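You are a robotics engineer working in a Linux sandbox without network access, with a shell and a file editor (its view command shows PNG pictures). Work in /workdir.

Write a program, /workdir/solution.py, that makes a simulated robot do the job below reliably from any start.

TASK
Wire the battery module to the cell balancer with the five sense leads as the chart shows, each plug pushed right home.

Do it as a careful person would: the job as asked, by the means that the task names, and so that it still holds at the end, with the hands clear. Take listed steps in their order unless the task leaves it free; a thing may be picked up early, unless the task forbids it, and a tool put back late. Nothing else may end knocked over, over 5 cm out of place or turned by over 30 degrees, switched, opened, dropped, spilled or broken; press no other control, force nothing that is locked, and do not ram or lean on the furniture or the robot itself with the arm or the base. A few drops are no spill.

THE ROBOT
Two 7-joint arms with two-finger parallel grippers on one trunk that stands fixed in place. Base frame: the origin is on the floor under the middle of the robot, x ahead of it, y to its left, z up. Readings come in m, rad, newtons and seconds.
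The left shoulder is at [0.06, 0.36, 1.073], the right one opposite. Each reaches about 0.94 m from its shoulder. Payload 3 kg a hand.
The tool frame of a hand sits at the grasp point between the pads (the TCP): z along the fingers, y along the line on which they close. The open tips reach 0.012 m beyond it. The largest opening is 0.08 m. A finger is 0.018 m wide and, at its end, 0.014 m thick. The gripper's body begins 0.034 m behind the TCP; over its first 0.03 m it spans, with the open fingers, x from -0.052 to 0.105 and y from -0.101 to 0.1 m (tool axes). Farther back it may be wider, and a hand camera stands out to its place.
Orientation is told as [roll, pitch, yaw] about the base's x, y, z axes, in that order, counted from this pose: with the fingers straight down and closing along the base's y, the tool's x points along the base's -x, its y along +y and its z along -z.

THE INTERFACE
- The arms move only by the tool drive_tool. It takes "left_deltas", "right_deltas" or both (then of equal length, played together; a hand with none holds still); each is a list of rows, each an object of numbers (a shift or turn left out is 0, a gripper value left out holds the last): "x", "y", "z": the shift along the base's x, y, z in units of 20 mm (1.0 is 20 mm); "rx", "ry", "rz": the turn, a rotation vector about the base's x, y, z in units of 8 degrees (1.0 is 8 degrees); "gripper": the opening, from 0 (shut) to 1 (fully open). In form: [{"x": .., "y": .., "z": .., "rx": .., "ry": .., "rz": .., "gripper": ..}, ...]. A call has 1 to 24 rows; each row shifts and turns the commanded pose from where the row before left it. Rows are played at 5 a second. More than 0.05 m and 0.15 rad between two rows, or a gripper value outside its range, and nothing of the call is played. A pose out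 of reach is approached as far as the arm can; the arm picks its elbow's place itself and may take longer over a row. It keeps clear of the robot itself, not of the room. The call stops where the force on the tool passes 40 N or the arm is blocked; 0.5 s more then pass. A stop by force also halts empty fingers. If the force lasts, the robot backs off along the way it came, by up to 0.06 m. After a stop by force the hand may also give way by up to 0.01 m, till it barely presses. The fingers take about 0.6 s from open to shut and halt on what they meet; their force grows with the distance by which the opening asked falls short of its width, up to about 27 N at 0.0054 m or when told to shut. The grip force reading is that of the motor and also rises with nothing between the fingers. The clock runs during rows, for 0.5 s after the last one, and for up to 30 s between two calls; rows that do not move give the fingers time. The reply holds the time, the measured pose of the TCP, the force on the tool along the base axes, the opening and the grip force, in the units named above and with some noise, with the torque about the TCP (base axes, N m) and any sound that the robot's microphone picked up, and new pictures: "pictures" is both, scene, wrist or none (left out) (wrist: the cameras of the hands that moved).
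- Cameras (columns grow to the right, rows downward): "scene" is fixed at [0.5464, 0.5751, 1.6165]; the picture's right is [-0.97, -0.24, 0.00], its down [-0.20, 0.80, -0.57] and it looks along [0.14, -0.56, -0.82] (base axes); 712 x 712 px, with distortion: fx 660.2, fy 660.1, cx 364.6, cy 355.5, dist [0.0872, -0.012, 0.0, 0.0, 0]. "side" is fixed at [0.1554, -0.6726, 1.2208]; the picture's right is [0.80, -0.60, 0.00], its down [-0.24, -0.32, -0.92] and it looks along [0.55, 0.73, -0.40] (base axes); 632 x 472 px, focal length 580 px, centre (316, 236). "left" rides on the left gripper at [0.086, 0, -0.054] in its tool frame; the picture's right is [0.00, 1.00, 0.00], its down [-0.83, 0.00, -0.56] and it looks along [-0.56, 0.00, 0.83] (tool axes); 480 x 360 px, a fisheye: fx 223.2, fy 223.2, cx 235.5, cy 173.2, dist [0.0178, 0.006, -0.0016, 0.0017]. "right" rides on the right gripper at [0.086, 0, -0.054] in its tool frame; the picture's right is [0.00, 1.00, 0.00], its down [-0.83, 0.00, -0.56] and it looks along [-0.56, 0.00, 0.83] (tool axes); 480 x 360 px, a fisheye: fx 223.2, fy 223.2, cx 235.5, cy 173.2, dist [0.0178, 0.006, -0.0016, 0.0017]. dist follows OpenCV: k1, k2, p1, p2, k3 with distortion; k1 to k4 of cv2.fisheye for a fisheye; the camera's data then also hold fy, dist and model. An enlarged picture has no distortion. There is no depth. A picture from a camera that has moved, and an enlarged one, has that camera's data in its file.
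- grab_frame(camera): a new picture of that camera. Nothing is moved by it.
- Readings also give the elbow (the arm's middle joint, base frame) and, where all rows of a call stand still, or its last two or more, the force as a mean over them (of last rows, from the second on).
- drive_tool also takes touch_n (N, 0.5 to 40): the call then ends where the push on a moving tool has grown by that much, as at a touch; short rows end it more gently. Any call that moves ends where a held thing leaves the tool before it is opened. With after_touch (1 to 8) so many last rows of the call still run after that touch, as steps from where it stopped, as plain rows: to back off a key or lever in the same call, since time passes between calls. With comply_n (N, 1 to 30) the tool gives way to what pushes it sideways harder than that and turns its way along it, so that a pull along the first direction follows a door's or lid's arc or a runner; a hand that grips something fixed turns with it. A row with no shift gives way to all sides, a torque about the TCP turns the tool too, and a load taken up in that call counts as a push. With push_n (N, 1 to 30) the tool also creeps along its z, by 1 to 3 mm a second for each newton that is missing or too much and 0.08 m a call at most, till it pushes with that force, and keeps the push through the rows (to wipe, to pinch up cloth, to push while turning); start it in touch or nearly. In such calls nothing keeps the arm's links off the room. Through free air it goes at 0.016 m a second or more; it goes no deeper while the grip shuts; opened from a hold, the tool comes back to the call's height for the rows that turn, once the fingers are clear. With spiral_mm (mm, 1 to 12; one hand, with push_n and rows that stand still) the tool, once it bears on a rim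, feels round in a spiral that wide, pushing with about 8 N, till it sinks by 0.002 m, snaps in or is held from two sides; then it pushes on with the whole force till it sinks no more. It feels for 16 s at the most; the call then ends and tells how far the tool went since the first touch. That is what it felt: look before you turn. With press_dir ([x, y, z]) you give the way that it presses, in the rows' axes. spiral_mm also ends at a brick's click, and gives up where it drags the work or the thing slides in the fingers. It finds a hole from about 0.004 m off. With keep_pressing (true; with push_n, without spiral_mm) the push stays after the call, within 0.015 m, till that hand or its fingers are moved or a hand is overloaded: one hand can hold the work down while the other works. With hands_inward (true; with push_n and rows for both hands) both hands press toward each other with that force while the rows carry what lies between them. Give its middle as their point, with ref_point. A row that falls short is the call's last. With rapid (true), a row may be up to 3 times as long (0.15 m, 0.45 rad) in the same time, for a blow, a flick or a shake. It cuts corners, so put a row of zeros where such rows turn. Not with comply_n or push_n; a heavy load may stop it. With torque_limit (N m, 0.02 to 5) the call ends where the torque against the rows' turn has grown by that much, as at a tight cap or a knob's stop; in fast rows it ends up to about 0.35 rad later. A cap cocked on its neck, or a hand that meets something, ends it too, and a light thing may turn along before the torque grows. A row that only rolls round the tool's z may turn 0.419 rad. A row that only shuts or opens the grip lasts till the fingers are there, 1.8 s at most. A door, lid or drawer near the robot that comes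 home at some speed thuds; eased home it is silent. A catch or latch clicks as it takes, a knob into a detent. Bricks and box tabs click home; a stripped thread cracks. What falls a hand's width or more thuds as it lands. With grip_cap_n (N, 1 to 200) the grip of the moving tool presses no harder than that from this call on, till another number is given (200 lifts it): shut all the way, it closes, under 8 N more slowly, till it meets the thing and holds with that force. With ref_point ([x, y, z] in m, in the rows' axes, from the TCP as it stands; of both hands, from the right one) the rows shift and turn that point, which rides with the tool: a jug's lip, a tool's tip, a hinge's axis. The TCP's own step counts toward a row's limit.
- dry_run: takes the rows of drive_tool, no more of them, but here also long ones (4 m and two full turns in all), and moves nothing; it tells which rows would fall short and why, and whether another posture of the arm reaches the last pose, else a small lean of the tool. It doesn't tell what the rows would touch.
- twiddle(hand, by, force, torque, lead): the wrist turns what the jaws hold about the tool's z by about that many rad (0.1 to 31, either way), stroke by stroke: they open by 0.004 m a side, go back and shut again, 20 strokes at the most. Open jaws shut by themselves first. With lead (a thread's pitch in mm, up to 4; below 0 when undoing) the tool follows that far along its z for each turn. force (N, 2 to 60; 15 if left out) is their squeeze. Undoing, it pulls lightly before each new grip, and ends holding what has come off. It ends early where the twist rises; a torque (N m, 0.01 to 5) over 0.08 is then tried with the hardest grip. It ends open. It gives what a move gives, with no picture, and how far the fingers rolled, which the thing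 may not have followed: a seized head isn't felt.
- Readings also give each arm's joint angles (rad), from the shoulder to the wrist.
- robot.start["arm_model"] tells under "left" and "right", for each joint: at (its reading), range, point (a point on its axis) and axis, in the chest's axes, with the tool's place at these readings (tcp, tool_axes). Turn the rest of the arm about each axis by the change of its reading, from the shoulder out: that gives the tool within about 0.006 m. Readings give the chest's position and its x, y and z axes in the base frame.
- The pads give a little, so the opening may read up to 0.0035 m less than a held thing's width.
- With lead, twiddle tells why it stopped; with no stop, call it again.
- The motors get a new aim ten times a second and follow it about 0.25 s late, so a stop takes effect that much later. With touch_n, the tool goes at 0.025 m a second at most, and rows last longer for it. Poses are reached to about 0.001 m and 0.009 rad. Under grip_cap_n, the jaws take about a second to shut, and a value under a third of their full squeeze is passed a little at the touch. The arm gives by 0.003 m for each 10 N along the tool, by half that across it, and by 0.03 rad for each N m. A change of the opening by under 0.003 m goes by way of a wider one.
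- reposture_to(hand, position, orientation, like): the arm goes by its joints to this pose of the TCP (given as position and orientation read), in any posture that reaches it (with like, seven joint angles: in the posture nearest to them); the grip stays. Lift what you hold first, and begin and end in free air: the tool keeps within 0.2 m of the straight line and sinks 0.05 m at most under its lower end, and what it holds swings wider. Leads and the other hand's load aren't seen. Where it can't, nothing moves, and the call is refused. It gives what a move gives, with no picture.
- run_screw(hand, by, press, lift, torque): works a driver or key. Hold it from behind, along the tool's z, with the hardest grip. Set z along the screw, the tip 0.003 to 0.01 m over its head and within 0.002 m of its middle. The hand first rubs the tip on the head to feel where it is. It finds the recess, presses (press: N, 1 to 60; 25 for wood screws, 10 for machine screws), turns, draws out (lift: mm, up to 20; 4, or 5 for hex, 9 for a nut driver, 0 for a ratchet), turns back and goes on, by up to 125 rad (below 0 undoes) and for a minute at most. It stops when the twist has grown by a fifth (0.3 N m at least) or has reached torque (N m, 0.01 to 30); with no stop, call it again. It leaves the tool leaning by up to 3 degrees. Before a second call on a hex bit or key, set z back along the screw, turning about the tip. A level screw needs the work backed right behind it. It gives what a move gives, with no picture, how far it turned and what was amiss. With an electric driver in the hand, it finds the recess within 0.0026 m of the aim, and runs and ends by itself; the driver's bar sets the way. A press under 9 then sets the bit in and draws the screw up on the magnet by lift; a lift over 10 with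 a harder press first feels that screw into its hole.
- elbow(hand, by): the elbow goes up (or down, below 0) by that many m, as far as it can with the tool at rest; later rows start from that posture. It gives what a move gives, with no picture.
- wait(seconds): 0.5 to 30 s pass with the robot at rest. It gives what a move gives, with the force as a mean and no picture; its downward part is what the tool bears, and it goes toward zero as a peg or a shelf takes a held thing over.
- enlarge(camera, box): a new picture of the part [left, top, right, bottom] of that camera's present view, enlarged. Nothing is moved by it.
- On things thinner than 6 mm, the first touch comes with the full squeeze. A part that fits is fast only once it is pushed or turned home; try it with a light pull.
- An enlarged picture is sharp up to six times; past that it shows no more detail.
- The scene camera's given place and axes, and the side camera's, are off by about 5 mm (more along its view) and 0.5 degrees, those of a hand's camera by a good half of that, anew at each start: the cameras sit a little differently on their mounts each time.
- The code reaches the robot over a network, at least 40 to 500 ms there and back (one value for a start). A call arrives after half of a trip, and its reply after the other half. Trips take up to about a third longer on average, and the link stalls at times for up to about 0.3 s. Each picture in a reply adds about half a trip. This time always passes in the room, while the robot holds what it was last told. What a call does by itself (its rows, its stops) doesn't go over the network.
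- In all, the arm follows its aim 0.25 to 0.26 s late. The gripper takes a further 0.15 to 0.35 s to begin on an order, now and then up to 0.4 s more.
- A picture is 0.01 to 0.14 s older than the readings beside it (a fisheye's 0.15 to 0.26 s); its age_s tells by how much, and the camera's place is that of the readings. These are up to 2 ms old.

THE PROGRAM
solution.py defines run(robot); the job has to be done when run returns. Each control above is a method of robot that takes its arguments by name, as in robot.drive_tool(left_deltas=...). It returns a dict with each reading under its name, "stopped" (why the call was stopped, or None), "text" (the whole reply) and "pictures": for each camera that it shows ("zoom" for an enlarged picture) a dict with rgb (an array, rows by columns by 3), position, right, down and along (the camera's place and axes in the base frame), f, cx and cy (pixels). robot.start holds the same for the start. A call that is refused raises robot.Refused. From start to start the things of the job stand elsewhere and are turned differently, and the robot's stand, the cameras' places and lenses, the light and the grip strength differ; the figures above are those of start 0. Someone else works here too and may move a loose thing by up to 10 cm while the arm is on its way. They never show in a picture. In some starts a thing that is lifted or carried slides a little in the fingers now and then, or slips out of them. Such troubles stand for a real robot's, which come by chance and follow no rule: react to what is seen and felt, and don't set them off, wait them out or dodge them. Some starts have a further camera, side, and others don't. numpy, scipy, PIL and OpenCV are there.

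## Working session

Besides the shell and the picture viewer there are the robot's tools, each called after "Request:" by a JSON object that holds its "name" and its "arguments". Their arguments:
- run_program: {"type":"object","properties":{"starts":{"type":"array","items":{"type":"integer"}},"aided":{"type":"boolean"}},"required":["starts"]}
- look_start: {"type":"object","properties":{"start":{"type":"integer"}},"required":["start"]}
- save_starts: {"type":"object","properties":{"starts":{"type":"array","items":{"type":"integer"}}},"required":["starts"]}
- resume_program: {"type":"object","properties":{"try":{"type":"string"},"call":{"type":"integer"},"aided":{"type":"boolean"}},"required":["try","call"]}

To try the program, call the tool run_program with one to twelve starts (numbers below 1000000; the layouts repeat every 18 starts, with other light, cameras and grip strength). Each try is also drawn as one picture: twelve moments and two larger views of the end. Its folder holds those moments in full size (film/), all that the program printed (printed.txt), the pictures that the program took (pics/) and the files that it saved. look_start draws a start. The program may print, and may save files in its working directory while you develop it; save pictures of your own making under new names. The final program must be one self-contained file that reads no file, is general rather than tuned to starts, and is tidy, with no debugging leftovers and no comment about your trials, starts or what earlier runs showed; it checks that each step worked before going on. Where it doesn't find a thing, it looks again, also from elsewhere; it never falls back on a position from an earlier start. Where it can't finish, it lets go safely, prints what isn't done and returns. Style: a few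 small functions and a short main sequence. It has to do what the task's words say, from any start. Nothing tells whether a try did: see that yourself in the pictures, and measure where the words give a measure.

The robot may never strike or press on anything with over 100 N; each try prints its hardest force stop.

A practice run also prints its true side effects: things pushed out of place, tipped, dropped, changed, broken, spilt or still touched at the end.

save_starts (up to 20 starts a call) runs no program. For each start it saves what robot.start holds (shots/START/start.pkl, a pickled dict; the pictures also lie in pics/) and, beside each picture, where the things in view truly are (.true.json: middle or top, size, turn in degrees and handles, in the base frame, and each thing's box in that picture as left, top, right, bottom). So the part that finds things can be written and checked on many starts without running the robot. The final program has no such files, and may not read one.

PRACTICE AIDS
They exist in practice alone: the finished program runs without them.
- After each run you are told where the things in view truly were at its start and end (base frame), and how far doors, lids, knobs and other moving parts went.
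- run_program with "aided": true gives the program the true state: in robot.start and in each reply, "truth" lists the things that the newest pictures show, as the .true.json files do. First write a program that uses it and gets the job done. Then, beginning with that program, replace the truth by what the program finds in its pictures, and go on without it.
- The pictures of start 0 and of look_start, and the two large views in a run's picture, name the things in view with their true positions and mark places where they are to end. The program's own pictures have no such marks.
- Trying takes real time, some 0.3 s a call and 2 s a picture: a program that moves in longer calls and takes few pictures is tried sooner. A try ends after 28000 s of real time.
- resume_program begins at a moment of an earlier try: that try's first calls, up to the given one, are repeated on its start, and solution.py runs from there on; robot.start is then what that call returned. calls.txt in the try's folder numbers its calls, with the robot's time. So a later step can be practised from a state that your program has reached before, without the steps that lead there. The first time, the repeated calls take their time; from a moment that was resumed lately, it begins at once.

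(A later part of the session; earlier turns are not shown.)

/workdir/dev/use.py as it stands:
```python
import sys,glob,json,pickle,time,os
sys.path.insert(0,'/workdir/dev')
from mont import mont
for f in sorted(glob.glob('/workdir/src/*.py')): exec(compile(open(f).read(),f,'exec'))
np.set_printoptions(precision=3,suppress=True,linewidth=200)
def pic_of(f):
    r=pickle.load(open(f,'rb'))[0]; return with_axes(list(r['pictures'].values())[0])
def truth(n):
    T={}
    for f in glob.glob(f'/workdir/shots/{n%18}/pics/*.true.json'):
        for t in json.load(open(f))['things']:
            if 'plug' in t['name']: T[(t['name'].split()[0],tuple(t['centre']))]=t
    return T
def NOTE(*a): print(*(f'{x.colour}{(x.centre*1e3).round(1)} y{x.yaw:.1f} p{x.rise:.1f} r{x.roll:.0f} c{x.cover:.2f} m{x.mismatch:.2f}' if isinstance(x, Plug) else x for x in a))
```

```bash
cd /workdir && cat src/c_plugs.py
```

```text
# ---------------------------------------------------------------- colours and the chart

def ramp(value, low, high):
    return np.clip((value - low) / (high - low), 0, 1).astype(np.float32)


def tints(rgb):
    """Redness and blueness against green, and brightness, all as logarithms."""
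    r, g, b = np.moveaxis(np.log(rgb.astype(np.float32) + 6), -1, 0)
    return r - g, b - g, np.log(rgb.mean(-1, dtype=np.float32) + 6)


def colour_maps(pic):
    """For each lead colour, how much (0 to 1) each pixel has it, judged against the mat around it."""
    red, blue, light = tints(cv2.GaussianBlur(pic['rgb'], (0, 0), 0.6))
    mat = np.log(MAT[[0, 2]])
    for reach in (0.25, 0.12, 0.08):
        on_mat = (np.hypot(red - mat[0], blue - mat[1]) < reach) & (red + blue < -0.25)
        if on_mat.any():
            mat = np.median(red[on_mat]), np.median(blue[on_mat])
    usual = np.median(light[on_mat] if on_mat.any() else light)
    weight = (on_mat & (light > usual - 0.6)).astype(np.float32)
    total, count = (cv2.blur(layer, (91, 91)) for layer in ((light - usual) * weight, weight))
    red, blue, light = red - mat[0], blue - mat[1], light - usual - total / (count + 0.02)
    plain = ramp(np.maximum(abs(red - blue), red - 0.15), 0.45, 0.25)
    grey = ramp(np.minimum(red, blue + 0.03), 0.05, 0.14)
    return {'black': np.maximum(ramp(light, -0.4, -0.85), grey * ramp(light, 0.2, 0)) * plain,
            'white': grey * ramp(light, -0.45, -0.25) * plain,
            'yellow': ramp(red - blue, 0.3, 0.85) * ramp(-blue, 0.05, 0.2) * ramp(red + blue, 0.6, 0.3),
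            'blue': ramp(blue - red, 0.25, 0.65),
            'red': ramp(red, 0.33, 0.72) * ramp(red + blue, 0.3, 0.6),
            'mat': ramp(np.hypot(red, blue), 0.18, 0.1)}


def coloured(pic):
    """The picture with its colour maps, these kept to the bench: the floor is as grey as some plugs."""
    maps = colour_maps(pic)
    mat, bench = ndimage.binary_opening(maps['mat'] > 0.7, iterations=3), np.zeros_like(maps['mat'])
    if mat.any():
        cv2.fillConvexPoly(bench, cv2.convexHull(np.argwhere(mat.T)), 1)
    return {**pic, 'maps': {name: share * bench for name, share in maps.items()}, 'bench': bench}


def read_chart(pic, distance=0.5):
    """The colours of the chart's rows from the top down, or None. The yellow bar gives their shape."""
    maps, best = colour_maps(pic), (0.4, None)
    plain = 1 - np.max([maps[colour] for colour in COLOURS[2:]], 0)
    blobs, count = ndimage.label(ndimage.binary_fill_holes(maps['yellow'] > 0.5))
    for blob in range(1, count + 1):
        v, u = np.nonzero(blobs == blob)
        if not 400 < len(u) < 20000:
            continue
        light = tints(pic['rgb'])[2]
        light -= np.median(light[v, u])
        maps.update(black=ramp(light, -0.4, -0.7) * plain, white=ramp(light, 0.05, 0.2) * plain)
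        rays = np.column_stack([(u - pic['cx']) / pic['f'], (v - pic['cy']) / pic['f'], u * 0 + 1]) @ pic['axes'].T
        bar = pic['position'] + rays * distance / rays[:, :1]
        midline = abs(bar[:, 2] - np.polyval(np.polyfit(bar[:, 1], bar[:, 2], 1), bar[:, 1])) < 0.002
        for pitch in np.arange(0.02, 0.06, 0.001):
            rows = bar + np.arange(4, -5, -1)[:, None, None] * pitch * UP
            on_paper = ramp(np.median(sample(pic, light, rows[:, midline] - pitch / 2 * UP), 1), 0.05, 0.2)
            lettered = sample(pic, light, rows).std(1) > 0.08
            share = np.array([sample(pic, maps[colour], rows).mean(1) * on_paper * lettered for colour in COLOURS]).T
            for five in (share[first:first + 5] for first in range(5)):
                if len(set(five.argmax(1))) == 5 and five.max(1).min() > best[0]:
                    best = (five.max(1).min(), [COLOURS[i] for i in five.argmax(1)])
    return best[1]


# ---------------------------------------------------------------- plugs

@dataclass
class Plug:
    """A plug's colour, the middle of its body, the way that its pin points, how much lies over it
    and how badly its outline fits the pictures."""
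    colour: str
    centre: np.ndarray
    yaw: float
    rise: float = 0.0
    roll: float = 0.0
    cover: float = 0.0
    mismatch: float = 0.0

    def at(self, offset):
        return self.centre + np.asarray(offset) @ frame(self.yaw, self.rise).T

    @property
    def parts(self):
        """The cores of its body and of the sleeve behind it, without their rounded skin."""
        c, s, _ = heading(self.roll)
        return self.at(CUBE * (BODY - 2 * ROUND) @ [[1, 0, 0], [0, c, s], [0, -s, c]]), self.at(SLEEVE)


def in_sight(pic, points, solids):
    """Which points the camera sees against the bench, past the fingers or between them, clear of the solids."""
    right, down, along = np.moveaxis((points - pic['position']) @ pic['axes'], -1, 0)
    seen = (sample(pic, pic['bench'], points) > 0.99) & ((down < 0.25 * along) | (abs(right) < 0.03 * along))
    for solid in solids:
        seen &= ~solid.hides(pic['position'], points)
    return seen


class Window:
    """What a picture shows of a plug's colour, on a plane through the plug that faces the camera."""
    GRID = np.mgrid[-45:46, -45:46].reshape(2, -1).T * 0.0008

    def __init__(self, pic, plug, solids):
        self.eye, ray = pic['position'], plug.centre - pic['position']
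        self.depth = np.linalg.norm(ray)
        self.axes = frame(np.degrees(np.arctan2(ray[1], ray[0])), np.degrees(np.arcsin(ray[2] / self.depth)))
        self.blur = max(0.0007, 1.2 * self.depth / pic['f'])
        behind = self.eye + 1.5 * (ray + self.GRID @ self.axes[:, 1:].T)
        shares = {colour: sample(pic, pic['maps'][colour], behind) for colour in COLOURS}
        self.shown, self.seen = shares.pop(plug.colour), in_sight(pic, behind, solids)
        self.foreign = (np.max(list(shares.values()), 0) - self.shown).clip(0)
        self.weight = self.seen * (1 - np.max([shares.get(colour, 0 * self.shown) for colour in COLOURS[2:]], 0))

    def outside(self, plug, cells=slice(None)):
        """How far the cells lie outside the outlines of the plug's body and of its sleeve."""
        distances = []
        for corners in plug.parts:
            seen = (corners - self.eye) @ self.axes
            seen = seen[:, 1:] * self.depth / seen[:, :1]
            hull = seen[cv2.convexHull(seen.astype(np.float32), returnPoints=False).ravel()]
            normals = (np.roll(hull, -1, 0) - hull) @ [[0, -1], [1, 0]]
            normals /= np.linalg.norm(normals, axis=1, keepdims=True) + 1e-12
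            distances.append((normals @ self.GRID[cells].T - (hull * normals).sum(1)[:, None]).max(0))
        return np.array(distances) - ROUND

    def misses(self, plug, cells, swell):
        drawn = 0.5 - 0.5 * np.tanh((self.outside(plug, cells).min(0) - swell) / self.blur)
        return (drawn - self.shown[cells]) * self.weight[cells]


def fit_plug(pics, plug, spread, solids):
    """The plug moved, within a spread (along, across, up, yaw, rise, roll), till its outline fits."""
    def moved(v):
        v = v[:6] * spread
        return Plug(plug.colour, plug.at(v[:3]), wrap(plug.yaw + v[3]), plug.rise + v[4], plug.roll + v[5])

    def misses(v):
        return np.concatenate([w.misses(moved(v), cells, v[6] * 0.0002) for w, cells in zip(windows, near)] + [v])

    windows, v = [Window(pic, plug, solids) for pic in pics], np.zeros(7)
    for band in (0.008, 0.004):
        near = [np.flatnonzero(window.outside(moved(v))[0] < band) for window in windows]
        fit = optimize.least_squares(misses, v, method='lm', max_nfev=70)
        v = fit.x
    found, counted = moved(v), sum(np.sum(w.weight[cells] ** 2) for w, cells in zip(windows, near))
    found.cover = min(np.average(w.foreign, weights=(w.outside(found).min(0) < -0.0005) + 1e-9) for w in windows)
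    found.mismatch = np.sqrt((np.sum(fit.fun[:-7] ** 2) + 5) / (counted + 5))
    return found


def best_fit(pics, guesses, spread, solids, worst=0.3):
    """The best of the fits from several guesses, or None if none is good."""
    found = min((fit_plug(pics, guess, spread, solids) for guess in guesses), key=lambda plug: plug.mismatch)
    return found if found.mismatch < worst else None


def pin_down(pics, plug, top, solids):
    """The plug's whole pose from close pictures taken from two sides, or None if it is not there."""
    grid = np.mgrid[-0.04:0.04:0.002, -0.04:0.04:0.002, 0.007:0.05:0.003].reshape(3, 40, -1).T + [*plug.centre[:2], top]
    score = -8 * np.linalg.norm(grid - plug.centre, axis=-1)
    for pic in pics:
        width = 0.005 * pic['f'] / np.linalg.norm(plug.centre - pic['position'])
        score += sample(pic, cv2.GaussianBlur(pic['maps'][plug.colour], (0, 0), width), grid)
    thickest = grid[np.unravel_index(score.argmax(), score.shape)]
    guesses = [plug] + [Plug(plug.colour, thickest, plug.yaw, 0, roll) for roll in (0, 60, -60)]
    return best_fit(pics, guesses, [0.008, 0.008, 0.004, 15, 6, 20], solids)


def held_plug(pic, usual):
    """The plug in the fingers, from where the mat shows between them, above its nose and below its rear."""
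    mat, steps, across = colour_maps(pic)['mat'], np.arange(-0.008, 0.016, 0.0002), np.arange(-0.012, 0.012, 0.0002)
    lines = sample(pic, mat, usual.at([[[0, y, z] for y in across] for z in np.arange(0.009, 0.022, 0.001)])) > 0.5
    aside = np.median([across[gap].mean() for gap in lines if 0.009 < gap.sum() * 0.0002 < 0.015] or [0])

    def edge(x, y, way):
        line = usual.at([[x, y + aside, way * (BODY[1 if usual.roll else 2] / 2 + step)] for step in steps])
        return steps[np.argmax(np.r_[sample(pic, mat, line)[:-1], 1] > 0.5)]

    nose, rear = edge(0.0145, 0, 1), -min(edge(-0.0145, y, -1) for y in (-0.004, 0.004))
    if max(abs(nose), abs(rear)) > 0.012:
        nose = rear = 0
    return replace(usual, centre=usual.at([0, aside, (nose + rear) / 2]), rise=usual.rise + np.degrees((nose - rear) / 0.024))


def tail(pic, image, plug):
    """How plainly a sleeve and a lead leave the plug's rear (0 to 2)."""
    sleeve = plug.at(np.outer(np.linspace(-0.019, -0.026, 8), [1, 0, 0]))
    fan = sleeve[-1] + np.array([np.outer(np.linspace(0.004, 0.024, 12), -heading(plug.yaw + turn) - 0.1 * UP)
                                 for turn in range(-48, 49, 6)])
    return sample(pic, image, sleeve).mean() + sample(pic, image, fan).mean(1).max()


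def patches_like_plugs(footprint, step):
    """Cells of a view from above where a body-sized patch stands alone, each with its direction."""
    cells, scores = np.mgrid[-10:11, -10:11] * step, []
    for yaw in range(0, 180, 15):
        along, across = abs(np.tensordot(frame(yaw)[:2, :2].T, cells, 1))
        body, sides = (along < 0.013) & (across < 0.0045), (along < 0.013) & (abs(across - 0.012) < 0.002)
        scores.append(cv2.filter2D(footprint, -1, body / body.sum() - 1.2 * sides / sides.sum()))
    score, best = np.max(scores, 0), np.argmax(scores, 0)
    peaks = np.argwhere((score > 0.45) & (score == ndimage.maximum_filter(score, 13))).tolist()
    return [(i, j, 15 * best[i, j]) for i, j in sorted(peaks, key=lambda peak: -score[tuple(peak)])[:4]]


def find_plugs(pic, middle, size, solids, colours=COLOURS, step=0.002):
    """The plugs that lie on a patch of the bench."""
    xs, ys = (np.arange(-half, half, step) for half in np.divide(size, 2))
    grid = middle + np.stack(np.meshgrid(xs, ys, [0.0], indexing='ij'), -1)[:, :, 0]
    maps, found = pic['maps'], []
    seen = in_sight(pic, grid + 0.007 * UP, solids)
    for colour in colours:
        image = maps[colour]
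        footprint = np.minimum(*(sample(pic, image, grid + z * UP) for z in (0.002, 0.013))) * seen
        for i, j, yaw in patches_like_plugs(footprint, step):
            plug = Plug(colour, grid[i, j] + BODY[2] / 2 * UP, yaw)
            for _ in range(2):
                ways = [Plug(colour, plug.centre, plug.yaw + turn) for turn in (0, 180)]
                tails = [tail(pic, image, way) for way in ways]
                plug = fit_plug([pic], ways[np.argmax(tails)], [0.005, 0.005, 0.0003, 15, 1, 3], solids)
            if (plug.mismatch < 0.27 and min(tails) < min(1.4, max(tails) - 0.3)
                    and all(solid.distance(plug.centre) > 0.007 for solid in solids)):
                found.append(plug)
    plugs = []
    for plug in sorted(found, key=lambda plug: plug.mismatch):
        if all(np.linalg.norm(other.centre - plug.centre) > 0.011 for other in plugs):
            plugs.append(plug)
    return plugs
```

```bash
cd /workdir && cat src/d_plan.py
```

```text
# ---------------------------------------------------------------- what is known of the bench

@dataclass
class Bench:
    """Each hand measures the panels that it serves, for each arm has small errors of its own."""
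    panels: dict = field(default_factory=dict)      # (hand, device): Panel
    chart: list = field(default_factory=list)       # the colour for each socket number
    home: set = field(default_factory=set)          # (device, number) of the plugs that are in
    loose: list = field(default_factory=list)       # the plugs that were seen lying about
    ends: dict = field(default_factory=dict)        # (device, number): the loose plug meant for it
    last: dict = field(default_factory=dict)        # (device, number): where that plug was last seen
    views: list = field(default_factory=list)
    tries: Counter = field(default_factory=Counter)     # (action, socket): how often it was begun
    failed: Counter = field(default_factory=Counter)    # (colour, hand, style of grasp): how often it failed

    def panel(self, device, hand=None):
        return self.panels.get((hand, device)) or self.panels[SERVED_BY[device], device]

    def top(self, hand):
        return self.panel(SERVES[hand]).centre[2] - SOCKET_HEIGHT

    @property
    def front(self):
        """The x of the panels' faces."""
        return min(self.panel(device).sockets[:, 0].min() for device in SHAPES)

    @property
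    def middle(self):
        """The y halfway between the devices."""
        return np.mean([self.panel(device).centre[1] for device in SHAPES])

    @property
    def devices(self):
        return [Solid(self.panel(d).centre, self.panel(d).yaw, *box) for d in SHAPES for box in SHAPES[d]]

    def solids(self, columns=False):
        """The devices and the plugs that are in; as columns, these also fill the room under them."""
        low, high = (-0.043, -0.007, -0.05 if columns else -0.007), (0, 0.007, 0.007)
        return self.devices + [Solid(self.panel(d).socket(n), self.panel(d).yaw, low, high) for d, n in self.home]

    def shows(self, name, points):
        """How far each point on the bench was seen to have a lead's colour, or to be bare mat (0 to 1)."""
        return np.max([sample(pic, pic['maps'][name], points) for pic in self.views], 0)


# ---------------------------------------------------------------- planning

@dataclass
class Grasp:
    """A hand's place at a plug, and how far the hand is turned from the plug."""
    hand: str
    place: np.ndarray
    opening: float
    turn: float
    style: tuple


@lru_cache
def hand_points(opening):
    """Points on the fingers and on the rest of the hand, in the tool's axes."""
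    def skin(low, high, step):
        grid = np.stack(np.meshgrid(*(np.linspace(a, b, int((b - a) / step) + 2) for a, b in zip(low, high))), -1)
        return grid[((grid == low) | (grid == high)).any(-1)]

    finger = np.vstack([skin((-0.009, 0, -0.006), (0.009, 0.014, 0.012), 0.004),
                        skin((-0.01, 0, -0.034), (0.01, 0.024, -0.006), 0.008)]) + [0, opening / 2, 0]
    return np.vstack([finger, finger * [1, -1, 1], *(skin(*box, 0.012) for box in HAND_BOXES)])


def clearance(place, opening, solids):
    points = place[:3] + hand_points(opening) @ (frame(*place[3:]) @ DOWN).T
    return min((solid.distance(points).min() for solid in solids), default=1.0)


def in_reach(hand, place, spare=0.01):
    """Whether the arm gets there without being stretched straight or winding its wrist to the stop."""
    fingers = frame(*place[3:]) @ -UP
    arm = place[:3] - 0.21 * fingers - SHOULDER * [1, SIDE[hand], 1]
    along = arm @ fingers
    stretch = np.hypot(np.linalg.norm(arm - along * fingers) - 0.088, along)
    wrist = SIDE[hand] * (place[3] - np.degrees(np.arctan2(arm[1], arm[0])))
    return stretch < 0.72 - spare and -170 < wrist < 143 - place[4] / 2


def usual_hold(place, roll=0):
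    """The plug as it should lie in the fingers of a hand at that place."""
    at_tcp = Plug('', place[:3], place[3], place[4] - TILT, roll)
    return replace(at_tcp, centre=at_tcp.at([BEHIND, 0, BODY[2] / 2 - grasp_height(TILT)]))


def socket_place(panel, number, gap, hold=None):
    """The hand's place with the plug's pin on the socket's axis and its body this far from the panel.

    hold is a place of the hand and the plug as it was seen in the fingers there.
    """
    place, plug = hold or (np.zeros(5), usual_hold(np.zeros(5)))
    tilt = np.clip(place[4] - plug.rise, 9, 26)
    pin = (plug.at([BODY[0] / 2 + PIN, 0, 0]) - place[:3]) @ frame(*place[3:])
    tcp = panel.socket(number) - (gap - PIN) * heading(panel.yaw) - frame(panel.yaw, tilt) @ pin
    return np.array([*tcp, panel.yaw, tilt])


def grasp_height(tilt):
    """The TCP's height over the bench when the fingertips leave their gap."""
    return TIP_GAP + np.array([0.012, 0.009]) @ abs(heading(tilt)[:2])


def grasps(bench, plug, hand, styles):
    """The ways, of those styles (twist, tilt, shift), in which the hand can come down on the plug."""
    fixed = bench.solids(columns=True)
    others = [Solid(other.centre, other.yaw, (-0.026, -0.006, -0.05), (0.024, 0.006, 0.007))
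              for other in bench.loose if 0.011 < np.linalg.norm(other.centre - plug.centre) < 0.15]
    width = max(BODY[1:] @ abs(heading(plug.roll)[:2]), BODY[1])
    for style in sorted(styles, key=lambda style: bench.failed[plug.colour, hand, style]):
        twist, tilt, shift = style
        turn = 180 * round(twist / 180)
        level, askew, _ = abs(heading(twist - turn))
        cornerwise = askew > 0.6
        opening = round(min((width + 0.024 * askew) / level + 0.01, 0.05), 3)
        yaw = plug.yaw + twist
        tcp = plug.at([shift, 0, grasp_height(tilt) - BODY[2] / 2])
        tcp += np.tan(np.radians(tilt)) * 0.01 * (heading(plug.yaw + turn) - heading(yaw))
        tilt = np.clip(tilt + np.clip(plug.rise, -10, 10) * heading(twist)[0], -42, 28)
        height = max(tcp[2] - 0.003, bench.top(hand) + grasp_height(tilt)) - 0.002 * cornerwise
        place = np.array([*tcp[:2], height, wrap(yaw), tilt])
        if (in_reach(hand, place) and clearance(place, opening, fixed) > 0.004
                and clearance(place, opening, others) > 0):
            yield Grasp(hand, place, opening, twist, style)


def hands_for(bench, device, number):
    """The hands that can work at a socket."""
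    return [hand for hand in (SERVED_BY[device], OTHER[SERVED_BY[device]]) if (hand, device) in bench.panels
            and in_reach(hand, socket_place(bench.panel(device), number, 0), 0.025)]


def direct_grasp(bench, plug, socket):
    """A grasp from which the plug can go straight into its socket, or None."""
    return next((grasp for hand in hands_for(bench, *socket) for grasp in grasps(bench, plug, hand, PLUGGING)), None)


def seated_grasp(bench, socket):
    """The grasp of a plug that is in its socket."""
    hand = hands_for(bench, *socket)[0]
    return Grasp(hand, socket_place(bench.panel(socket[0], hand), socket[1], 0.002), OPENING + 0.002, 0, PLUGGING[0])


def any_grasp(bench, plug):
    """A grasp that is good for carrying, or None."""
    hands = sorted(HANDS, key=lambda hand: -SIDE[hand] * plug.centre[1])
    return next((grasp for hand in hands for grasp in grasps(bench, plug, hand, CARRYING)), None)


def open_ends(bench):
    """The loose plug meant for each empty socket, as far as it has been seen."""
    ends = {}
    for number, colour in enumerate(bench.chart):
        empty = [(device, number) for device in SHAPES if (device, number) not in bench.home]
        plugs = sorted((plug for plug in bench.loose if plug.colour == colour), key=lambda plug: plug.mismatch)
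        plugs = sorted(plugs[:len(empty)], key=lambda plug: -plug.centre[1])
        if len(plugs) == 1 and plugs[0].centre[1] < bench.middle:
            empty.reverse()
        ends.update(zip(empty, plugs))
    return ends


def mate(socket):
    """The socket for the other end of the lead."""
    return SERVES[OTHER[SERVED_BY[socket[0]]]], socket[1]


def far_end(bench, socket):
    """Where the other end of a socket's lead is. One that was never seen is taken to lie under its socket."""
    device, number = mate(socket)
    at = bench.panel(device).socket(number)
    if (device, number) in bench.home:
        return at - [0.06, 0, 0]
    return bench.last.get((device, number), at - [0.015, 0, SOCKET_HEIGHT])


def distance_to_line(point, a, b):
    share = np.clip((point - a)[:2] @ (b - a)[:2] / ((b - a)[:2] @ (b - a)[:2] + 1e-9), 0, 1)
    return np.linalg.norm((a + share * (b - a) - point)[:2])


def free_spot(bench, socket, grasp, anchor, tug=0.0):
    """A place for the hand at which the held plug comes to lie on bare mat, ready to be plugged in, with its
    lead stretched out from the anchor (which is drawn along by tug) and not across other plugs."""
    hand, (_, tilt, shift), spots = grasp.hand, grasp.style, []
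    span, longest = (0.4, 0.45) if mate(socket) in bench.home else (LEAD - 0.01 + tug, LEAD + 0.15)
    patch = np.stack(np.mgrid[-0.04:0.031:0.005, -0.03:0.031:0.004, 0:1], -1).reshape(-1, 3) * [1, 1, 0]
    weight = np.exp(-(patch[:, 0] / 0.025) ** 2 - (patch[:, 1] / 0.015) ** 2)
    for out, aside, turn in product(np.arange(0.124, 0.21, 0.008), np.arange(0.2, longest, 0.015), (0, 20, 40)):
        centre = np.array([bench.front - out, anchor[1] + SIDE[SERVED_BY[socket[0]]] * aside, bench.top(hand)])
        chord = np.degrees(np.arctan2(*(centre - anchor)[1::-1]))
        plug = Plug('', centre + BODY[2] / 2 * UP, np.sign(chord) * (min(abs(chord), 95) - turn))
        place = np.array([*plug.at([shift, 0, grasp_height(tilt) - BODY[2] / 2]), wrap(plug.yaw + grasp.turn), tilt])
        if in_reach(hand, place):
            clutter = 1 - np.average(bench.shows('mat', plug.at(patch - BODY[2] / 2 * UP)), weights=weight)
            off_bench = 1 - bench.shows('mat', centre - [0.05, 0, 0] + patch * [0.1, 2, 0]).max()
            crowding = sum(max(0, 0.06 - np.linalg.norm(other.centre - centre))
                           + max(0, 0.02 - distance_to_line(other.centre, centre, anchor)) for other in bench.loose)
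            slack = span - np.linalg.norm(centre - anchor)
            cost = 3 * clutter + 2 * off_bench + 30 * crowding + max(15 * slack, -8 * slack) + turn / 80
            spots.append((cost, plug, place))
    hands = hands_for(bench, *socket)
    for _, plug, place in sorted(spots, key=lambda spot: spot[0]):
        if (clearance(place, OPENING, bench.solids()) > 0.005 and any(
                in_reach(hand, again.place, 0.025) for hand in hands for again in grasps(bench, plug, hand, PLUGGING[:1]))):
            return place
    raise Trouble('there is no place to lay the plug')


def haul_route(bench, grasp, far):
    """Places, high over the bench, that draw the far plug away from the devices; and where it then lies."""
    side, goal = np.sign(grasp.place[1] - far[1]), min(bench.front - 0.1, far[0] - 0.03)
    for span in np.arange(0.22, 0.45, 0.03):
        end, x = far[:2].copy(), goal - 0.12
        tcp = np.array([x, end[1] + side * np.sqrt(max(span ** 2 - (end[0] - x) ** 2, 0))])
        route = [tcp.copy()]
        while end[0] > goal:
            tcp[1] += side * 0.005
            end = tcp + (end - tcp) * min(1, span / np.linalg.norm(end - tcp))
        height = bench.top(grasp.hand) + np.sqrt((LEAD - 0.03) ** 2 - span ** 2)
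        route = [np.array([*at, height, wrap(side * 70 + grasp.turn), min(grasp.place[4], 0)]) for at in route + [tcp]]
        if all(in_reach(grasp.hand, place, 0.025) for place in route):
            return route, np.array([*end, far[2]])
    raise Trouble('the lead cannot be drawn out')
```

```bash
cd /workdir && cat src/e_act.py; cat dev/tail.py; cat dev/res.py; cat dev/lg.sh
```

```text
# ---------------------------------------------------------------- moving about

def raised(place, by):
    return place + [0, 0, by, 0, 0]


def travel(rig, bench, hand, goal, first=(), **options):
    """Go to a place over the leads, if need be by the lane before the devices; the other hand makes room."""
    lane, height = bench.front - 0.13, bench.top(hand) + 0.1
    start, end = np.array(first[-1] if first else rig.place(hand)), np.array(goal)
    start[2], end[2] = max(start[2], height), max(end[2], height)
    route = [start, end]
    if min(clearance(at, OPENING, bench.solids()) for at in np.linspace(start, end, 12)[1:-1]) < 0.012:
        route[1:1] = [np.r_[min(at[0], lane), at[1:]] for at in route]
    aside = rig.place(OTHER[hand])
    if SIDE[hand] * (goal[1] - aside[1]) < 0.3:
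        rig.go(OTHER[hand], [min(aside[0], lane - 0.05), goal[1] - SIDE[hand] * 0.36, *aside[2:]])
    rig.go(hand, *first, *route, goal, **options)


def lookout(bench, hand, view=LOOKOUTS[0]):
    back, out, up, yaw, tilt = view
    return np.array([*bench.panel(SERVES[hand]).centre + [-back, SIDE[hand] * out, up], SIDE[hand] * yaw, tilt])


def survey(rig, bench):
    """Both hands look over their halves of the bench for loose plugs; from elsewhere too, if one is missing."""
    bench.views, sightings = [], []
    for view in LOOKOUTS:
        for hand in HANDS:
            if np.linalg.norm(rig.place(hand)[:3] - lookout(bench, hand, view)[:3]) > 0.01:
                with suppress(Trouble):
                    travel(rig, bench, hand, lookout(bench, hand, view), rest=1)
        for hand in HANDS:
            pic = coloured(rig.look(hand))
            middle = np.array([bench.front - 0.06, pic['position'][1], bench.top(hand)])
            sightings += [(np.linalg.norm(plug.centre - pic['position']), plug)
                          for plug in find_plugs(pic, middle, (0.44, 0.7), bench.solids())]
            bench.views.append(pic)
        bench.loose = []
        for _, plug in sorted(sightings, key=lambda sighting: sighting[0]):
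            if all(other.colour != plug.colour or np.linalg.norm(other.centre - plug.centre) > 0.03
                   for other in bench.loose):
                bench.loose.append(plug)
        bench.ends = open_ends(bench)
        if sum(plug.mismatch < 0.22 for plug in bench.ends.values()) + len(bench.home) == 10:
            break
    bench.last.update({socket: plug.centre for socket, plug in bench.ends.items()})


# ---------------------------------------------------------------- measuring the devices

def measure_panels(rig, bench, devices):
    """Each hand named views its device from three sides, which also tells how its camera is mounted.
    Returns whether the views agree."""
    pics, mismatches = {hand: [] for hand in devices}, []
    for back, out, up, yaw, tilt in PANEL_VIEWS:
        rig.move({hand: [[*bench.panel(device).centre + [-back, SIDE[hand] * out, up], SIDE[hand] * yaw, tilt]]
                  for hand, device in devices.items()}, rest=2)
        for hand, device in devices.items():
            rig.error[hand] = np.zeros(6)
            pics[hand].append(rig.look(hand, bench.panel(device).sockets, 0.025))
    for hand, device in devices.items():
        bench.panels[hand, device], rig.error[hand], mismatch = fit_panel(pics[hand], device, bench.panel(device))
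        mismatches.append(mismatch)
    return max(mismatches) < 0.3


def locate_devices(rig, bench):
    """Find and measure both rows of sockets. Where the right hand falls short, the left one helps out."""
    for x, y in (0.59, 0.12), (0.55, 0.25), (0.55, -0.02):
        rig.move({hand: [[x, y + SIDE[hand] * 0.2, 0.93, 0, 10]] for hand in HANDS}, rest=1, opening=OPENING)
        bench.panels = {(hand, device): find_panel(rig.look(hand), device) for hand, device in SERVES.items()}
        if not all(bench.panels.values()) or not measure_panels(rig, bench, SERVES):
            continue
        if 'right' in hands_for(bench, 'balancer', 0):
            return
        rig.go('right', lookout(bench, 'right') - [0, 0.2, 0, 0, 0])
        if measure_panels(rig, bench, {'left': 'balancer'}):
            return
    raise Trouble('the sockets were not found')


def look_at_chart(rig, bench):
    x, y, z = bench.panel('balancer').centre
    for aside, up in (-0.03, 0.3), (-0.15, 0.34), (0.06, 0.38):
        travel(rig, bench, 'right', np.array([x - 0.16, y + aside, z + up, 0, 35]), rest=1)
        bench.chart = read_chart(rig.look('right', [x + 0.26, y, z + 0.11], 0.3))
        if bench.chart:
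            return
    raise Trouble('the chart could not be read')


# ---------------------------------------------------------------- handling plugs

def check_held(rig, hand, widest=ASKEW):
    if not rig.holds_plug(hand, widest):
        raise Trouble('the plug is not in the fingers as it should be')


def look_closely(rig, bench, plug, grasp):
    """The plug as it is seen from two sides."""
    hand, above = grasp.hand, raised(grasp.place, 0.08)
    across = min((heading(above[3] + turn) for turn in (90, -90)), key=lambda way: way[0])
    pics = []
    for place in (above + [*0.06 * across + 0.03 * UP, 0, -8], above):
        travel(rig, bench, hand, place, opening=grasp.opening, rest=2)
        pics.append(coloured(rig.look(hand, plug.centre, 0.06)))
    seen = pin_down(pics, plug, bench.top(hand), bench.solids())
    if seen is None:
        raise Trouble('the plug is no longer where it was')
    return seen


def pick(rig, bench, socket, grasp, styles):
    """Take the plug meant for a socket and lift it. Returns the grasp as made."""
    hand, plug = grasp.hand, bench.ends[socket]
    seen = look_closely(rig, bench, plug, grasp)
    if seen.cover > 0.06 and not any(colour == seen.colour for colour, _, _ in bench.failed):
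        raise Trouble('a lead lies over the plug')
    bench.loose = [other for other in bench.loose if other is not plug]
    grasp = next(grasps(bench, seen, hand, [grasp.style, *styles]), None)
    if grasp is None:
        raise Trouble('there is no room for the hand at the plug')
    rig.go(hand, raised(grasp.place, 0.05), raised(grasp.place, 0.018), opening=grasp.opening, rest=1)
    rig.settle(hand, raised(grasp.place, 0.018))
    rig.move({hand: [grasp.place]}, touch_n=6)
    if rig.place(hand)[2] > grasp.place[2] + 0.004:
        raise Trouble('something lies under the fingers')
    rig.grip(hand, 0)
    check_held(rig, hand)
    rig.go(hand, raised(grasp.place, 0.02), grasp.place + [*0.06 * UP - 0.012 * heading(seen.yaw), 0, 0])
    check_held(rig, hand)
    turn = 180 * round(grasp.turn / 180)
    askew = min(abs(grasp.turn - turn), np.interp(rig.width(hand), [0.013, 0.0256, 0.031], [0, 34, 62]))
    return replace(grasp, turn=turn + np.copysign(askew, grasp.turn - turn))


def grip_seated(rig, bench, grasp):
    """Close the hand on a plug in its socket. Tells whether it is there."""
    travel(rig, bench, grasp.hand, raised(grasp.place, 0.03), opening=grasp.opening, rest=1)
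    rig.move({grasp.hand: [grasp.place]}, touch_n=6)
    rig.grip(grasp.hand, 0)
    return rig.holds_plug(grasp.hand)


def unplug(rig, bench, socket, grasp):
    if grip_seated(rig, bench, grasp):
        rig.go(grasp.hand, grasp.place - [*0.04 * heading(grasp.place[3]), 0, 0], step=0.005)
    bench.home.discard(socket)
    check_held(rig, grasp.hand)
    return grasp


def lay_down(rig, bench, hand, place):
    travel(rig, bench, hand, raised(place, 0.02))
    check_held(rig, hand)
    rig.move({hand: [raised(place, 0.0005)]}, touch_n=4)
    let_go(rig, hand)


def let_go(rig, hand):
    rig.grip(hand, np.clip(rig.width(hand) + 0.011, OPENING, 0.05))
    rig.move({hand: [raised(rig.place(hand), 0.05)]})


def put_down(rig, bench, hand):
    """Lower whatever the hand still holds, away from the devices, and let go."""
    if rig.holds_plug(hand, ASKEW):
        x, y, z, yaw, tilt = rig.place(hand)
        x = min(x, bench.front - 0.13)
        rig.move({hand: [[x, y, z, yaw, tilt], [x, y, bench.top(hand) + grasp_height(tilt), yaw, tilt]]}, touch_n=5)
    let_go(rig, hand)


def shift(rig, bench, socket, grasp):
    """Move a plug to a spot where it can be taken for plugging; tug the far one clear of its neighbours."""
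    far = bench.ends.get(mate(socket))
    tug = 0.06 * bool(far and not near_devices(bench, far) and not direct_grasp(bench, far, mate(socket)))
    grasp = pick(rig, bench, socket, grasp, CARRYING)
    lay_down(rig, bench, grasp.hand, free_spot(bench, socket, grasp, far_end(bench, socket), tug))


def haul(rig, bench, socket, grasp):
    """Draw a hemmed-in plug away from the devices by the other end of its lead."""
    grasp = unplug(rig, bench, socket, grasp) if socket in bench.home else pick(rig, bench, socket, grasp, CARRYING)
    route, anchor = haul_route(bench, grasp, far_end(bench, socket))
    travel(rig, bench, grasp.hand, route[0])
    rig.go(grasp.hand, route[1], step=0.025)
    bench.loose = [other for other in bench.loose if other is not bench.ends.get(mate(socket))]
    lay_down(rig, bench, grasp.hand, free_spot(bench, socket, grasp, anchor))


def look_in_hand(rig, bench, hand, socket):
    """Tip the held plug toward the mat before its socket and see how it lies in the fingers."""
    panel = bench.panel(socket[0], hand)
    travel(rig, bench, hand, np.array([*panel.socket(socket[1]) + [-0.14, 0, 0.05], panel.yaw, -12]), rest=1)
    check_held(rig, hand, STRAIGHT)
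    place = rig.place(hand)
    usual = usual_hold(place, 90 * (rig.width(hand) > 0.012))
    return place, held_plug(rig.look(hand, usual.centre, 0.04), usual)


def press(rig, hand, panel, **options):
    """Push the held plug toward the panel. Tells whether it has snapped in."""
    rig.drive({hand: [{}] * (2 if options else 8)}, push_n=18, press_dir=heading(panel.yaw).tolist(), **options)
    return rig.heard('snap')


def insert(rig, hand, panel, number, hold):
    """Feel the pin into its socket and push it home; if it binds, let it straighten in a slack grip."""
    rig.go(hand, raised(socket_place(panel, number, 0.04, hold), 0.03), socket_place(panel, number, 0.028, hold), rest=1)
    check_held(rig, hand)
    rig.sounds.discard('snap')
    home = press(rig, hand, panel, spiral_mm=5)
    gap = (socket_place(panel, number, 0, hold) - rig.place(hand))[:3] @ heading(panel.yaw)
    if not home and gap < 0.009:
        rig.grip(hand, 0, grip_cap_n=3)
        rig.move({hand: [socket_place(panel, number, gap - 0.001)]})
        rig.grip(hand, 0, grip_cap_n=200)
        home = press(rig, hand, panel, spiral_mm=2) or press(rig, hand, panel)
    if not home:
        rig.go(hand, rig.place(hand) - [*0.03 * heading(panel.yaw), 0, 0])
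    return home


def plug_in(rig, bench, socket, grasp):
    hand, (device, number) = grasp.hand, socket
    grasp = pick(rig, bench, socket, grasp, PLUGGING)
    for _ in range(2):
        if insert(rig, hand, bench.panel(device, hand), number, look_in_hand(rig, bench, hand, socket)):
            bench.home.add(socket)
            del bench.last[socket]
            return let_go(rig, hand)
    lay_down(rig, bench, hand, free_spot(bench, socket, grasp, far_end(bench, socket)))
    raise Trouble('the plug did not go home')


def gaps(rig, bench, device):
    """How much farther than the others each plug of a device stands out, as seen from straight above."""
    hand, found = hands_for(bench, device, 0)[0], {}
    panel = bench.panel(device, hand)
    travel(rig, bench, hand, np.array([*panel.centre + [-0.032, 0, 0.175], SIDE[hand] * 90, 0]), rest=2)
    pic = coloured(rig.look(hand, panel.sockets - [0.02, 0, 0], 0.04))
    pic['maps']['black'] = np.maximum(pic['maps']['black'], pic['maps']['white'])    # it glares from this side
    for number in (n for d, n in bench.home if d == device):
        seated = Plug(bench.chart[number], panel.socket(number) - BODY[0] / 2 * heading(panel.yaw), panel.yaw)
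        seen = best_fit([pic], [replace(seated, roll=roll) for roll in (0, 60, -60)],
                        [0.005, 0.001, 0.0002, 1, 1, 20], bench.devices, worst=0.42)
        found[device, number] = (seated.centre - seen.centre) @ heading(panel.yaw) if seen else PIN
    usual = min(np.percentile(list(found.values()), 30), 0.003)
    return {socket: gap - usual for socket, gap in found.items()}


def doubtful_plugs(rig, bench, limit):
    devices = sorted({device for device, _ in bench.home})
    return [socket for device in devices for socket, gap in gaps(rig, bench, device).items() if gap > limit]


def press_again(rig, bench, sockets):
    """Push plugs home once more; note those that have come out."""
    for socket in sockets:
        grasp = seated_grasp(bench, socket)
        with suppress(Trouble):
            if grip_seated(rig, bench, grasp):
                press(rig, grasp.hand, bench.panel(socket[0], grasp.hand))
            else:
                bench.home.discard(socket)
        let_go(rig, grasp.hand)


# ---------------------------------------------------------------- the job

def plugging_cost(bench, socket):
    """Leads with a plug between the devices or near them go first, before other leads come to lie over it;
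    of a lead's two ends, the one that does not drag the other."""
    plug, side = bench.ends[socket], SIDE[SERVED_BY[socket[0]]]
    at = bench.panel(socket[0]).socket(socket[1])
    remote = [5 * SIDE[SERVED_BY[end[0]]] * (bench.ends[end].centre[1] - bench.middle) - 3 * bench.ends[end].centre[0]
              for end in (socket, mate(socket)) if end in bench.ends]
    others = [other for place, other in bench.ends.items() if place[0] == socket[0] and place != socket]
    ring = np.array([[0.024 * x, 0.014 * y, -0.005] for x, y, _ in map(heading, range(0, 360, 5))])
    touched = sum(bench.shows(plug.colour, other.at(ring)).max() > 0.7 for other in others)
    fenced = sum(side * (other.centre[1] - at[1]) < 0.03 for other in others)
    taut = max(0, np.linalg.norm(far_end(bench, socket) - at + [0.06, 0, 0]) - (LEAD - 0.07))
    return 0.8 * min(remote) + 0.2 * remote[0] + 0.6 * touched + 0.6 * fenced + min(30 * taut, 3)


def near_devices(bench, plug):
    """Whether it is the devices, or the plugs in them, that keep a hand from taking a plug for plugging."""
    return clearance(np.array([*plug.at([-BEHIND, 0, 0.011]), plug.yaw, TILT]), OPENING, bench.solids(True)) < 0.006


def next_step(bench):
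    """What to do now, as (action, socket, grasp), or None. Plugs near the devices are freed first. Then
    leads are plugged in whose ends both lie ready; what is covered or was tried before waits. A plug that
    cannot be got at in any other way is drawn out by its other end, even if that has to be unplugged."""
    ends, steps = bench.ends, []
    direct = {socket: direct_grasp(bench, plug, socket) for socket, plug in ends.items()}
    carry = {socket: direct[socket] or any_grasp(bench, plug) for socket, plug in ends.items()}
    hemmed = {socket for socket, plug in ends.items() if not direct[socket] and near_devices(bench, plug)}
    for socket, plug in ends.items():
        far = mate(socket)
        if not carry[socket]:
            continue
        lost, x = far not in ends and far not in bench.home, far_end(bench, socket)[0]
        if lost or far in hemmed and not carry[far]:
            choices = [(haul, 20 if lost and x < bench.front - 0.08 else x + 0.015)]
        elif not direct[socket]:
            choices = [(shift, plug.centre[0] if socket in hemmed else 12)]
        else:
            choices = [] if far in bench.home or direct[far] else [(shift, 13)]
        if direct[socket]:
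            choices.append((plug_in, plugging_cost(bench, socket) + (30 if choices else 7)))
        steps += [(cost + 10 * ramp(plug.cover, 0.02, 0.1), action, socket, carry[socket]) for action, cost in choices]
    steps += [(30, haul, socket, seated_grasp(bench, socket)) for socket in bench.home if mate(socket) not in bench.home]
    return min(steps, key=lambda step: step[0] + 4 * bench.tries[step[1:3]])[1:] if steps else None


def wire_up(rig, bench):
    while len(bench.home) < 10 and sum(bench.tries.values()) < 50:
        if rig.heard('pop'):
            press_again(rig, bench, doubtful_plugs(rig, bench, 0.002))
        survey(rig, bench)
        step = next_step(bench)
        if step is None:
            return
        action, socket, grasp = step
        bench.tries[action, socket] += 1
        try:
            action(rig, bench, socket, grasp)
        except Trouble:
            bench.failed[bench.chart[socket[1]], grasp.hand, grasp.style] += 1
            put_down(rig, bench, grasp.hand)


def check_and_mend(rig, bench):
    """Look at all plugs and see to those that may not be right home. Returns the sockets still in doubt."""
    doubts = doubtful_plugs(rig, bench, 0.0007)
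    for _ in range(2):
        if doubts:
            press_again(rig, bench, doubts)
            wire_up(rig, bench)
            doubts = doubtful_plugs(rig, bench, 0.0013)
    return doubts


def stand_clear(rig):
    for hand in HANDS:
        let_go(rig, hand)
        rig.move({hand: [[0.55, *rig.place(hand)[1:3], 0, 0]]})


def run(robot):
    rig, bench, doubts = Rig(robot), Bench(), []
    try:
        locate_devices(rig, bench)
        look_at_chart(rig, bench)
        wire_up(rig, bench)
        doubts = check_and_mend(rig, bench)
    except (Trouble, robot.Refused) as trouble:
        print('Stopped:', trouble)
    stand_clear(rig)
    undone = [LABEL[device] + str(number) for device, number in product(SHAPES, range(5))
              if (device, number) not in bench.home or (device, number) in doubts]
    print('Not plugged right home: ' + ', '.join(undone) if undone else 'All five leads are plugged in.')
np.set_printoptions(precision=4, suppress=True, linewidth=200)
_run = run
def NOTE(*a): SPY.note('#', *(f'{x.colour}{(x.centre*1e3).round(1)} y{x.yaw:.1f} p{x.rise:.1f} r{x.roll:.0f} c{x.cover:.2f} m{x.mismatch:.2f}' if isinstance(x, Plug) else x for x in a))
def after(name):
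    def deco(hook):
        f = globals()[name]
        def g(*a, **k):
            r = f(*a, **k); hook(r, *a, **k); return r
        globals()[name] = g
    return deco
@after('best_fit')
def _(r, *a, **k): NOTE('fit', r)
@after('pin_down')
def _(r, pics, plug, *a):
    NOTE('guess', plug)
    if SPY.truth: SPY.note('# true', [(x['centre'], x['yaw'], x.get('tilt')) for x in SPY.truth if 'plug' in x['name'] and plug.colour in x['name'] and np.linalg.norm(x['centre'] - plug.centre) < 0.1])
@after('held_plug')
def _(seen, pic, usual):
    t = [(x['centre'], x.get('tilt')) for x in SPY.truth or [] if 'plug' in x['name'] and np.linalg.norm(x['centre'] - usual.centre) < 0.03]
    NOTE('held seen', ((seen.centre - usual.centre) @ frame(usual.yaw, usual.rise) * 1e3).round(1), round(seen.rise - usual.rise, 1),
         'true', [(((c - usual.at([0.002, 0, 0])) @ frame(usual.yaw, usual.rise) * 1e3).round(1), round(k - 90 - usual.rise, 1)) for c, k in t])
@after('measure_panels')
def _(r, rig, bench, devices):
    for hand, device in devices.items(): NOTE(hand, device, bench.panels[hand, device], rig.error[hand] * 1e3, int(r))
@after('haul_route')
def _(r, *a): NOTE('haul', *r)
@after('insert')
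def _(r, rig, hand, panel, number, hold): NOTE('depth', (rig.place(hand) - socket_place(panel, number, 0, hold)) * [1e3, 1e3, 1e3, 1, 1], r)
@after('gaps')
def _(r, *a): NOTE('gaps', {s[0][0] + str(s[1]): round(float(g) * 1e3, 1) for s, g in sorted(r.items())})
@after('press_again')
def _(r, rig, bench, sockets): NOTE('PRESSED', [(s, s in bench.home) for s in sockets]); SPY.count['press'] += len(sockets)
@after('next_step')
def _(r, bench):
    out = []
    for s, p in bench.ends.items():
        d = direct_grasp(bench, p, s)
        out.append(f'{s[0][0]}{s[1]}({1e3 * (bench.front - p.centre[0]):.0f},{1e3 * (p.centre[1] - bench.panel(s[0]).socket(s[1])[1]):.0f},{p.yaw:.0f}){d.style[0] if d else "c" if any_grasp(bench, p) else "X"}{"h" * (not d and bool(near_devices(bench, p)))}{"" if p.cover < 0.02 else f"/{p.cover:.2f}"}')
    NOTE('ends', *out)
    if r: NOTE('STEP', r[1], r[0].__name__, r[2].hand, r[2].style); SPY.count[r[0].__name__] += 1
def _init(self, *a): Exception.__init__(self, *a); NOTE('TROUBLE', *a); SPY.count['trouble'] += 1
Trouble.__init__ = _init
def run(robot):
    global SPY
    SPY = Spy(robot)
    _run(SPY)
    print(dict(SPY.count))
def run(robot):
    """a whole job, then a plug is pulled out and dropped at the panel's foot"""
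    global SPY
    robot = SPY = Spy(robot)
    rig, bench = Rig(robot), Bench()
    locate_devices(rig, bench); look_at_chart(rig, bench); wire_up(rig, bench)
    print('first', check_and_mend(rig, bench), len(bench.home), dict(SPY.count))
    for socket in ('balancer', 2), ('module', 1):
        NOTE('SABOTAGE', socket)
        grasp = seated_grasp(bench, socket)
        unplug(rig, bench, socket, grasp)
        x, y, z, yaw, tilt = rig.place(grasp.hand)
        rig.move({grasp.hand: [[x + 0.01, y + 0.01, z - 0.025, yaw, tilt]]}, touch_n=5)
        let_go(rig, grasp.hand)
        bench.home.add(socket); bench.tries.clear()
        print('after', socket, check_and_mend(rig, bench), len(bench.home), dict(SPY.count))
    stand_clear(rig)
#!/bin/bash
# lg.sh run : the notes of a run, shortened
grep '^#' /workdir/runs/$1/log.txt | sed 's/^# //; s/np.float64//g; s/array//g; s/  */ /g' | grep -v '^guess\|Panel' | cut -c1-${2:-200}
```

```bash
cd /workdir && ls dev runs && cat dev/devwrap.py && cat dev/t21.py && cat dev/t42.py | head -80
```

```text
dev:
base.py
cal.pkl
cam.py
devwrap.py
e1.py
e2.py
e3.py
e4.py
e5.py
e6.py
e7.py
e8.py
held.py
held_new.py
lg.sh
lib0.py
mkres.py
mont.py
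res.py
rp.py
show.py
sv.py
t1.py
t10.py
t11.py
t12.py
t13.py
t14.py
t15.py
t16.py
t17.py
t18.py
t19.py
t2.py
t20.py
t21.py
t22.py
t23.py
t24.py
t25.py
t26.py
t27.py
t28.py
t29.py
t3.py
t30.py
t31.py
t32.py
t33.py
t34.py
t4.py
t40.py
t41.py
t42.py
t5.py
t6.py
t7.py
t8.py
t9.py
t_col.py
t_dim.py
t_sock.py
tail.py
tr.py
use.py
x1.py
ym.pkl

runs:
002_start0
003_start0
004_start0
005_start0
006_start18
006_start19
006_start20
006_start21
006_start22
006_start23
006_start24
006_start25
006_start26
007_start0
008_start27
008_start28
008_start29
008_start30
009_start31
009_start32
009_start33
009_start34
009_start35
009_start36
009_start37
009_start38
009_start39
010_start45
010_start52
011_start48
011_start52
012_start55
012_start57
013_start54
013_start58
013_start61
013_start62
013_start67
013_start71
014_start72
014_start74
014_start75
014_start76
014_start77
014_start78
014_start80
014_start81
014_start82
014_start83
015_start84
015_start85
015_start86
015_start87
015_start88
015_start89
015_start92
015_start94
015_start96
015_start98
016_start84
017_start100
017_start101
017_start103
017_start105
017_start110
017_start112
017_start90
017_start91
017_start93
017_start95
017_start97
017_start99
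018_start91
019_start100
019_start110
019_start91

import pickle, time
class Spy:
    """Development only: logs every call and keeps the pictures."""
    def __init__(s, robot):
        s._r = robot; s.start = robot.start; s.Refused = robot.Refused; s.n = 0; s.tag = ''; s.truth = None; s.last = robot.start
        s.count = Counter(); s.log = open('log.txt', 'w')
    def note(s, *a):
        s.log.write(' '.join(str(x) for x in a) + '\n'); s.log.flush()
    def __getattr__(s, name):
        f = getattr(s._r, name)
        def call(**kw):
            r = f(**kw); s.n += 1
            if 'left_position' in r: s.last = r
            if r.get('pictures'): s.truth = r.get('truth')
            if r.get('pictures'):
                pickle.dump((r, s.last), open(f'p{s.n:03d}.pkl', 'wb')); s.note(s.n, name, kw.get('camera'), kw.get('box'))
            elif 'left_position' in r:
                hs = [h for h in HANDS if h + '_deltas' in kw] or HANDS
                extra = [l for l in r['text'].split('\n') if not l.startswith(('left', 'right', 'chest', 'time_s'))]
                for h in hs:
                    o = np.degrees(r[h + '_orientation']).round(1)
                    s.note(s.n, r['time_s'], name[:5], h[0], len(kw.get(h + '_deltas', [])), r[h + '_position'], o.tolist(), 'F', r[h + '_contact_force'], 'w', r[h + '_gripper_width'], 'q', np.round(r[h + '_joint angles'], 1).tolist(), *extra)
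            else: s.note(s.n, name, r['text'].replace('\n', ' | '))
            return r
        return call
np.set_printoptions(precision=4, suppress=True, linewidth=200)
from rp import *
class R:
    def __init__(s,pics): s.pics=dict(zip(HANDS,pics))
    def place(s,h): return lookout(bench,h)
    def look(s,h): return s.pics[h]
import use
use.LOOKOUTS=use.LOOKOUTS[:1]
N=use.NOTE; use.NOTE=lambda *a: N(*a) if a[0]!='fit' else None
for arg in sys.argv[1:]:
  run,*ks=arg.split(':')
  d,L,bench,E,ns=load_run(run); print('==',run)
  for k in ks:
    pics,T=survey_at(d,bench,E,ns[int(k)]); survey(R(pics),bench); t0=time.time(); a,s,g=next_step(bench); print(' ->',a.__name__,s,g.hand,g.style,round(time.time()-t0,1),{s[0][0]+str(s[1]):round(float(plugging_cost(bench,s)),1) for s in bench.ends})
    if a is not plug_in:
        g.turn=180*round(g.turn/180); bench.loose=[o for o in bench.loose if o is not bench.ends[s]]
        t0=time.time(); print('   ',free_spot(bench,s,g,far_end(bench,s)),round(time.time()-t0,1))
"""leads in the way of the fingers, over all logged picks"""
from rp import *
def picks(run):
    d,L,bench,E,ns=load_run(run)
    L=[l.replace('np.float64','').replace('array','') for l in L]
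    for i,l in enumerate(L):
        if l.startswith('# guess'):
            ens=[m.split() for m in L[max(0,i-8):i] if ' enlarge ' in m][-2:]
            if len(ens)<2: continue
            def plug(t):
                g=re.search(r'(\w+)\[(.*?)\] y(\S+) p(\S+) r(\S+) c(\S+) m(\S+)',t)
                return g and Plug(g[1],np.array(g[2].split(),float)/1e3,*map(float,g.groups()[2:]))
            guess,seen=plug(l),plug(L[i-1])
            j=next((k for k in range(i,len(L)) if L[k].startswith('# ends') or L[k].startswith('# gaps')),len(L))
            F=[np.linalg.norm(ast.literal_eval(re.search(r'F (\[.*?\])',m)[1])) for m in L[i:j] if ' F [' in m and ' drive ' in m and int(m.split()[4]) not in (1,8)]
            tr=[m[10:40] for m in L[i:j] if 'TROUBLE' in m]+['POP' for m in L[i:j] if 'heard: pop' in m]+['MISS' for m in L[i:j] if m.startswith('# depth') and 'False' in m]
            hand=ens[0][2]
            yield d,[int(e[0]) for e in ens],hand,E[hand],guess,seen,max(F or [0]),tr,sum(m.startswith('# depth') and 'True' in m for m in L[:i])
def crossing(pics,plug):
    cells=plug.at(np.mgrid[-0.02:0.0111:0.001,-0.012:0.0121:0.001,0.007:0.045:0.001].reshape(3,32,-1).transpose(1,2,0))
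    return {c:float((np.min([sample(p,p['maps'][c],cells) for p in pics],0)>0.6).sum()) for c in COLOURS if c!=plug.colour}
def one(run):
    out=[]
    for d,ns,hand,e,guess,seen,F,tr,home in picks(run):
        pics=[coloured(remounted(pic_of(f'{d}/p{n:03d}.pkl'),e)) for n in ns]
        p=seen or guess
        out.append((run,ns,p.colour,crossing(pics,p),p.cover if seen else -1,guess.cover,F,tr,home))
    return out
if __name__=='__main__':
    from multiprocessing import Pool
    cv2.setNumThreads(1)
    res=sum(Pool(2).map(one,sys.argv[1:],1),[])
    pickle.dump(res,open('/tmp/cross.pkl','wb'))
    print(len(res))
    for r in sorted(res,key=lambda r:-max(r[3].values())):
        c=max(r[3],key=r[3].get)
        if r[3][c]>15 or r[6]>6 or r[7] or r[4]>0.04: print(r[0][1:3],r[0][9:],r[1],r[2],'<',c,int(r[3][c]),'cov',r[4],r[5],'F',round(r[6]),'home',r[8],*r[7])
```

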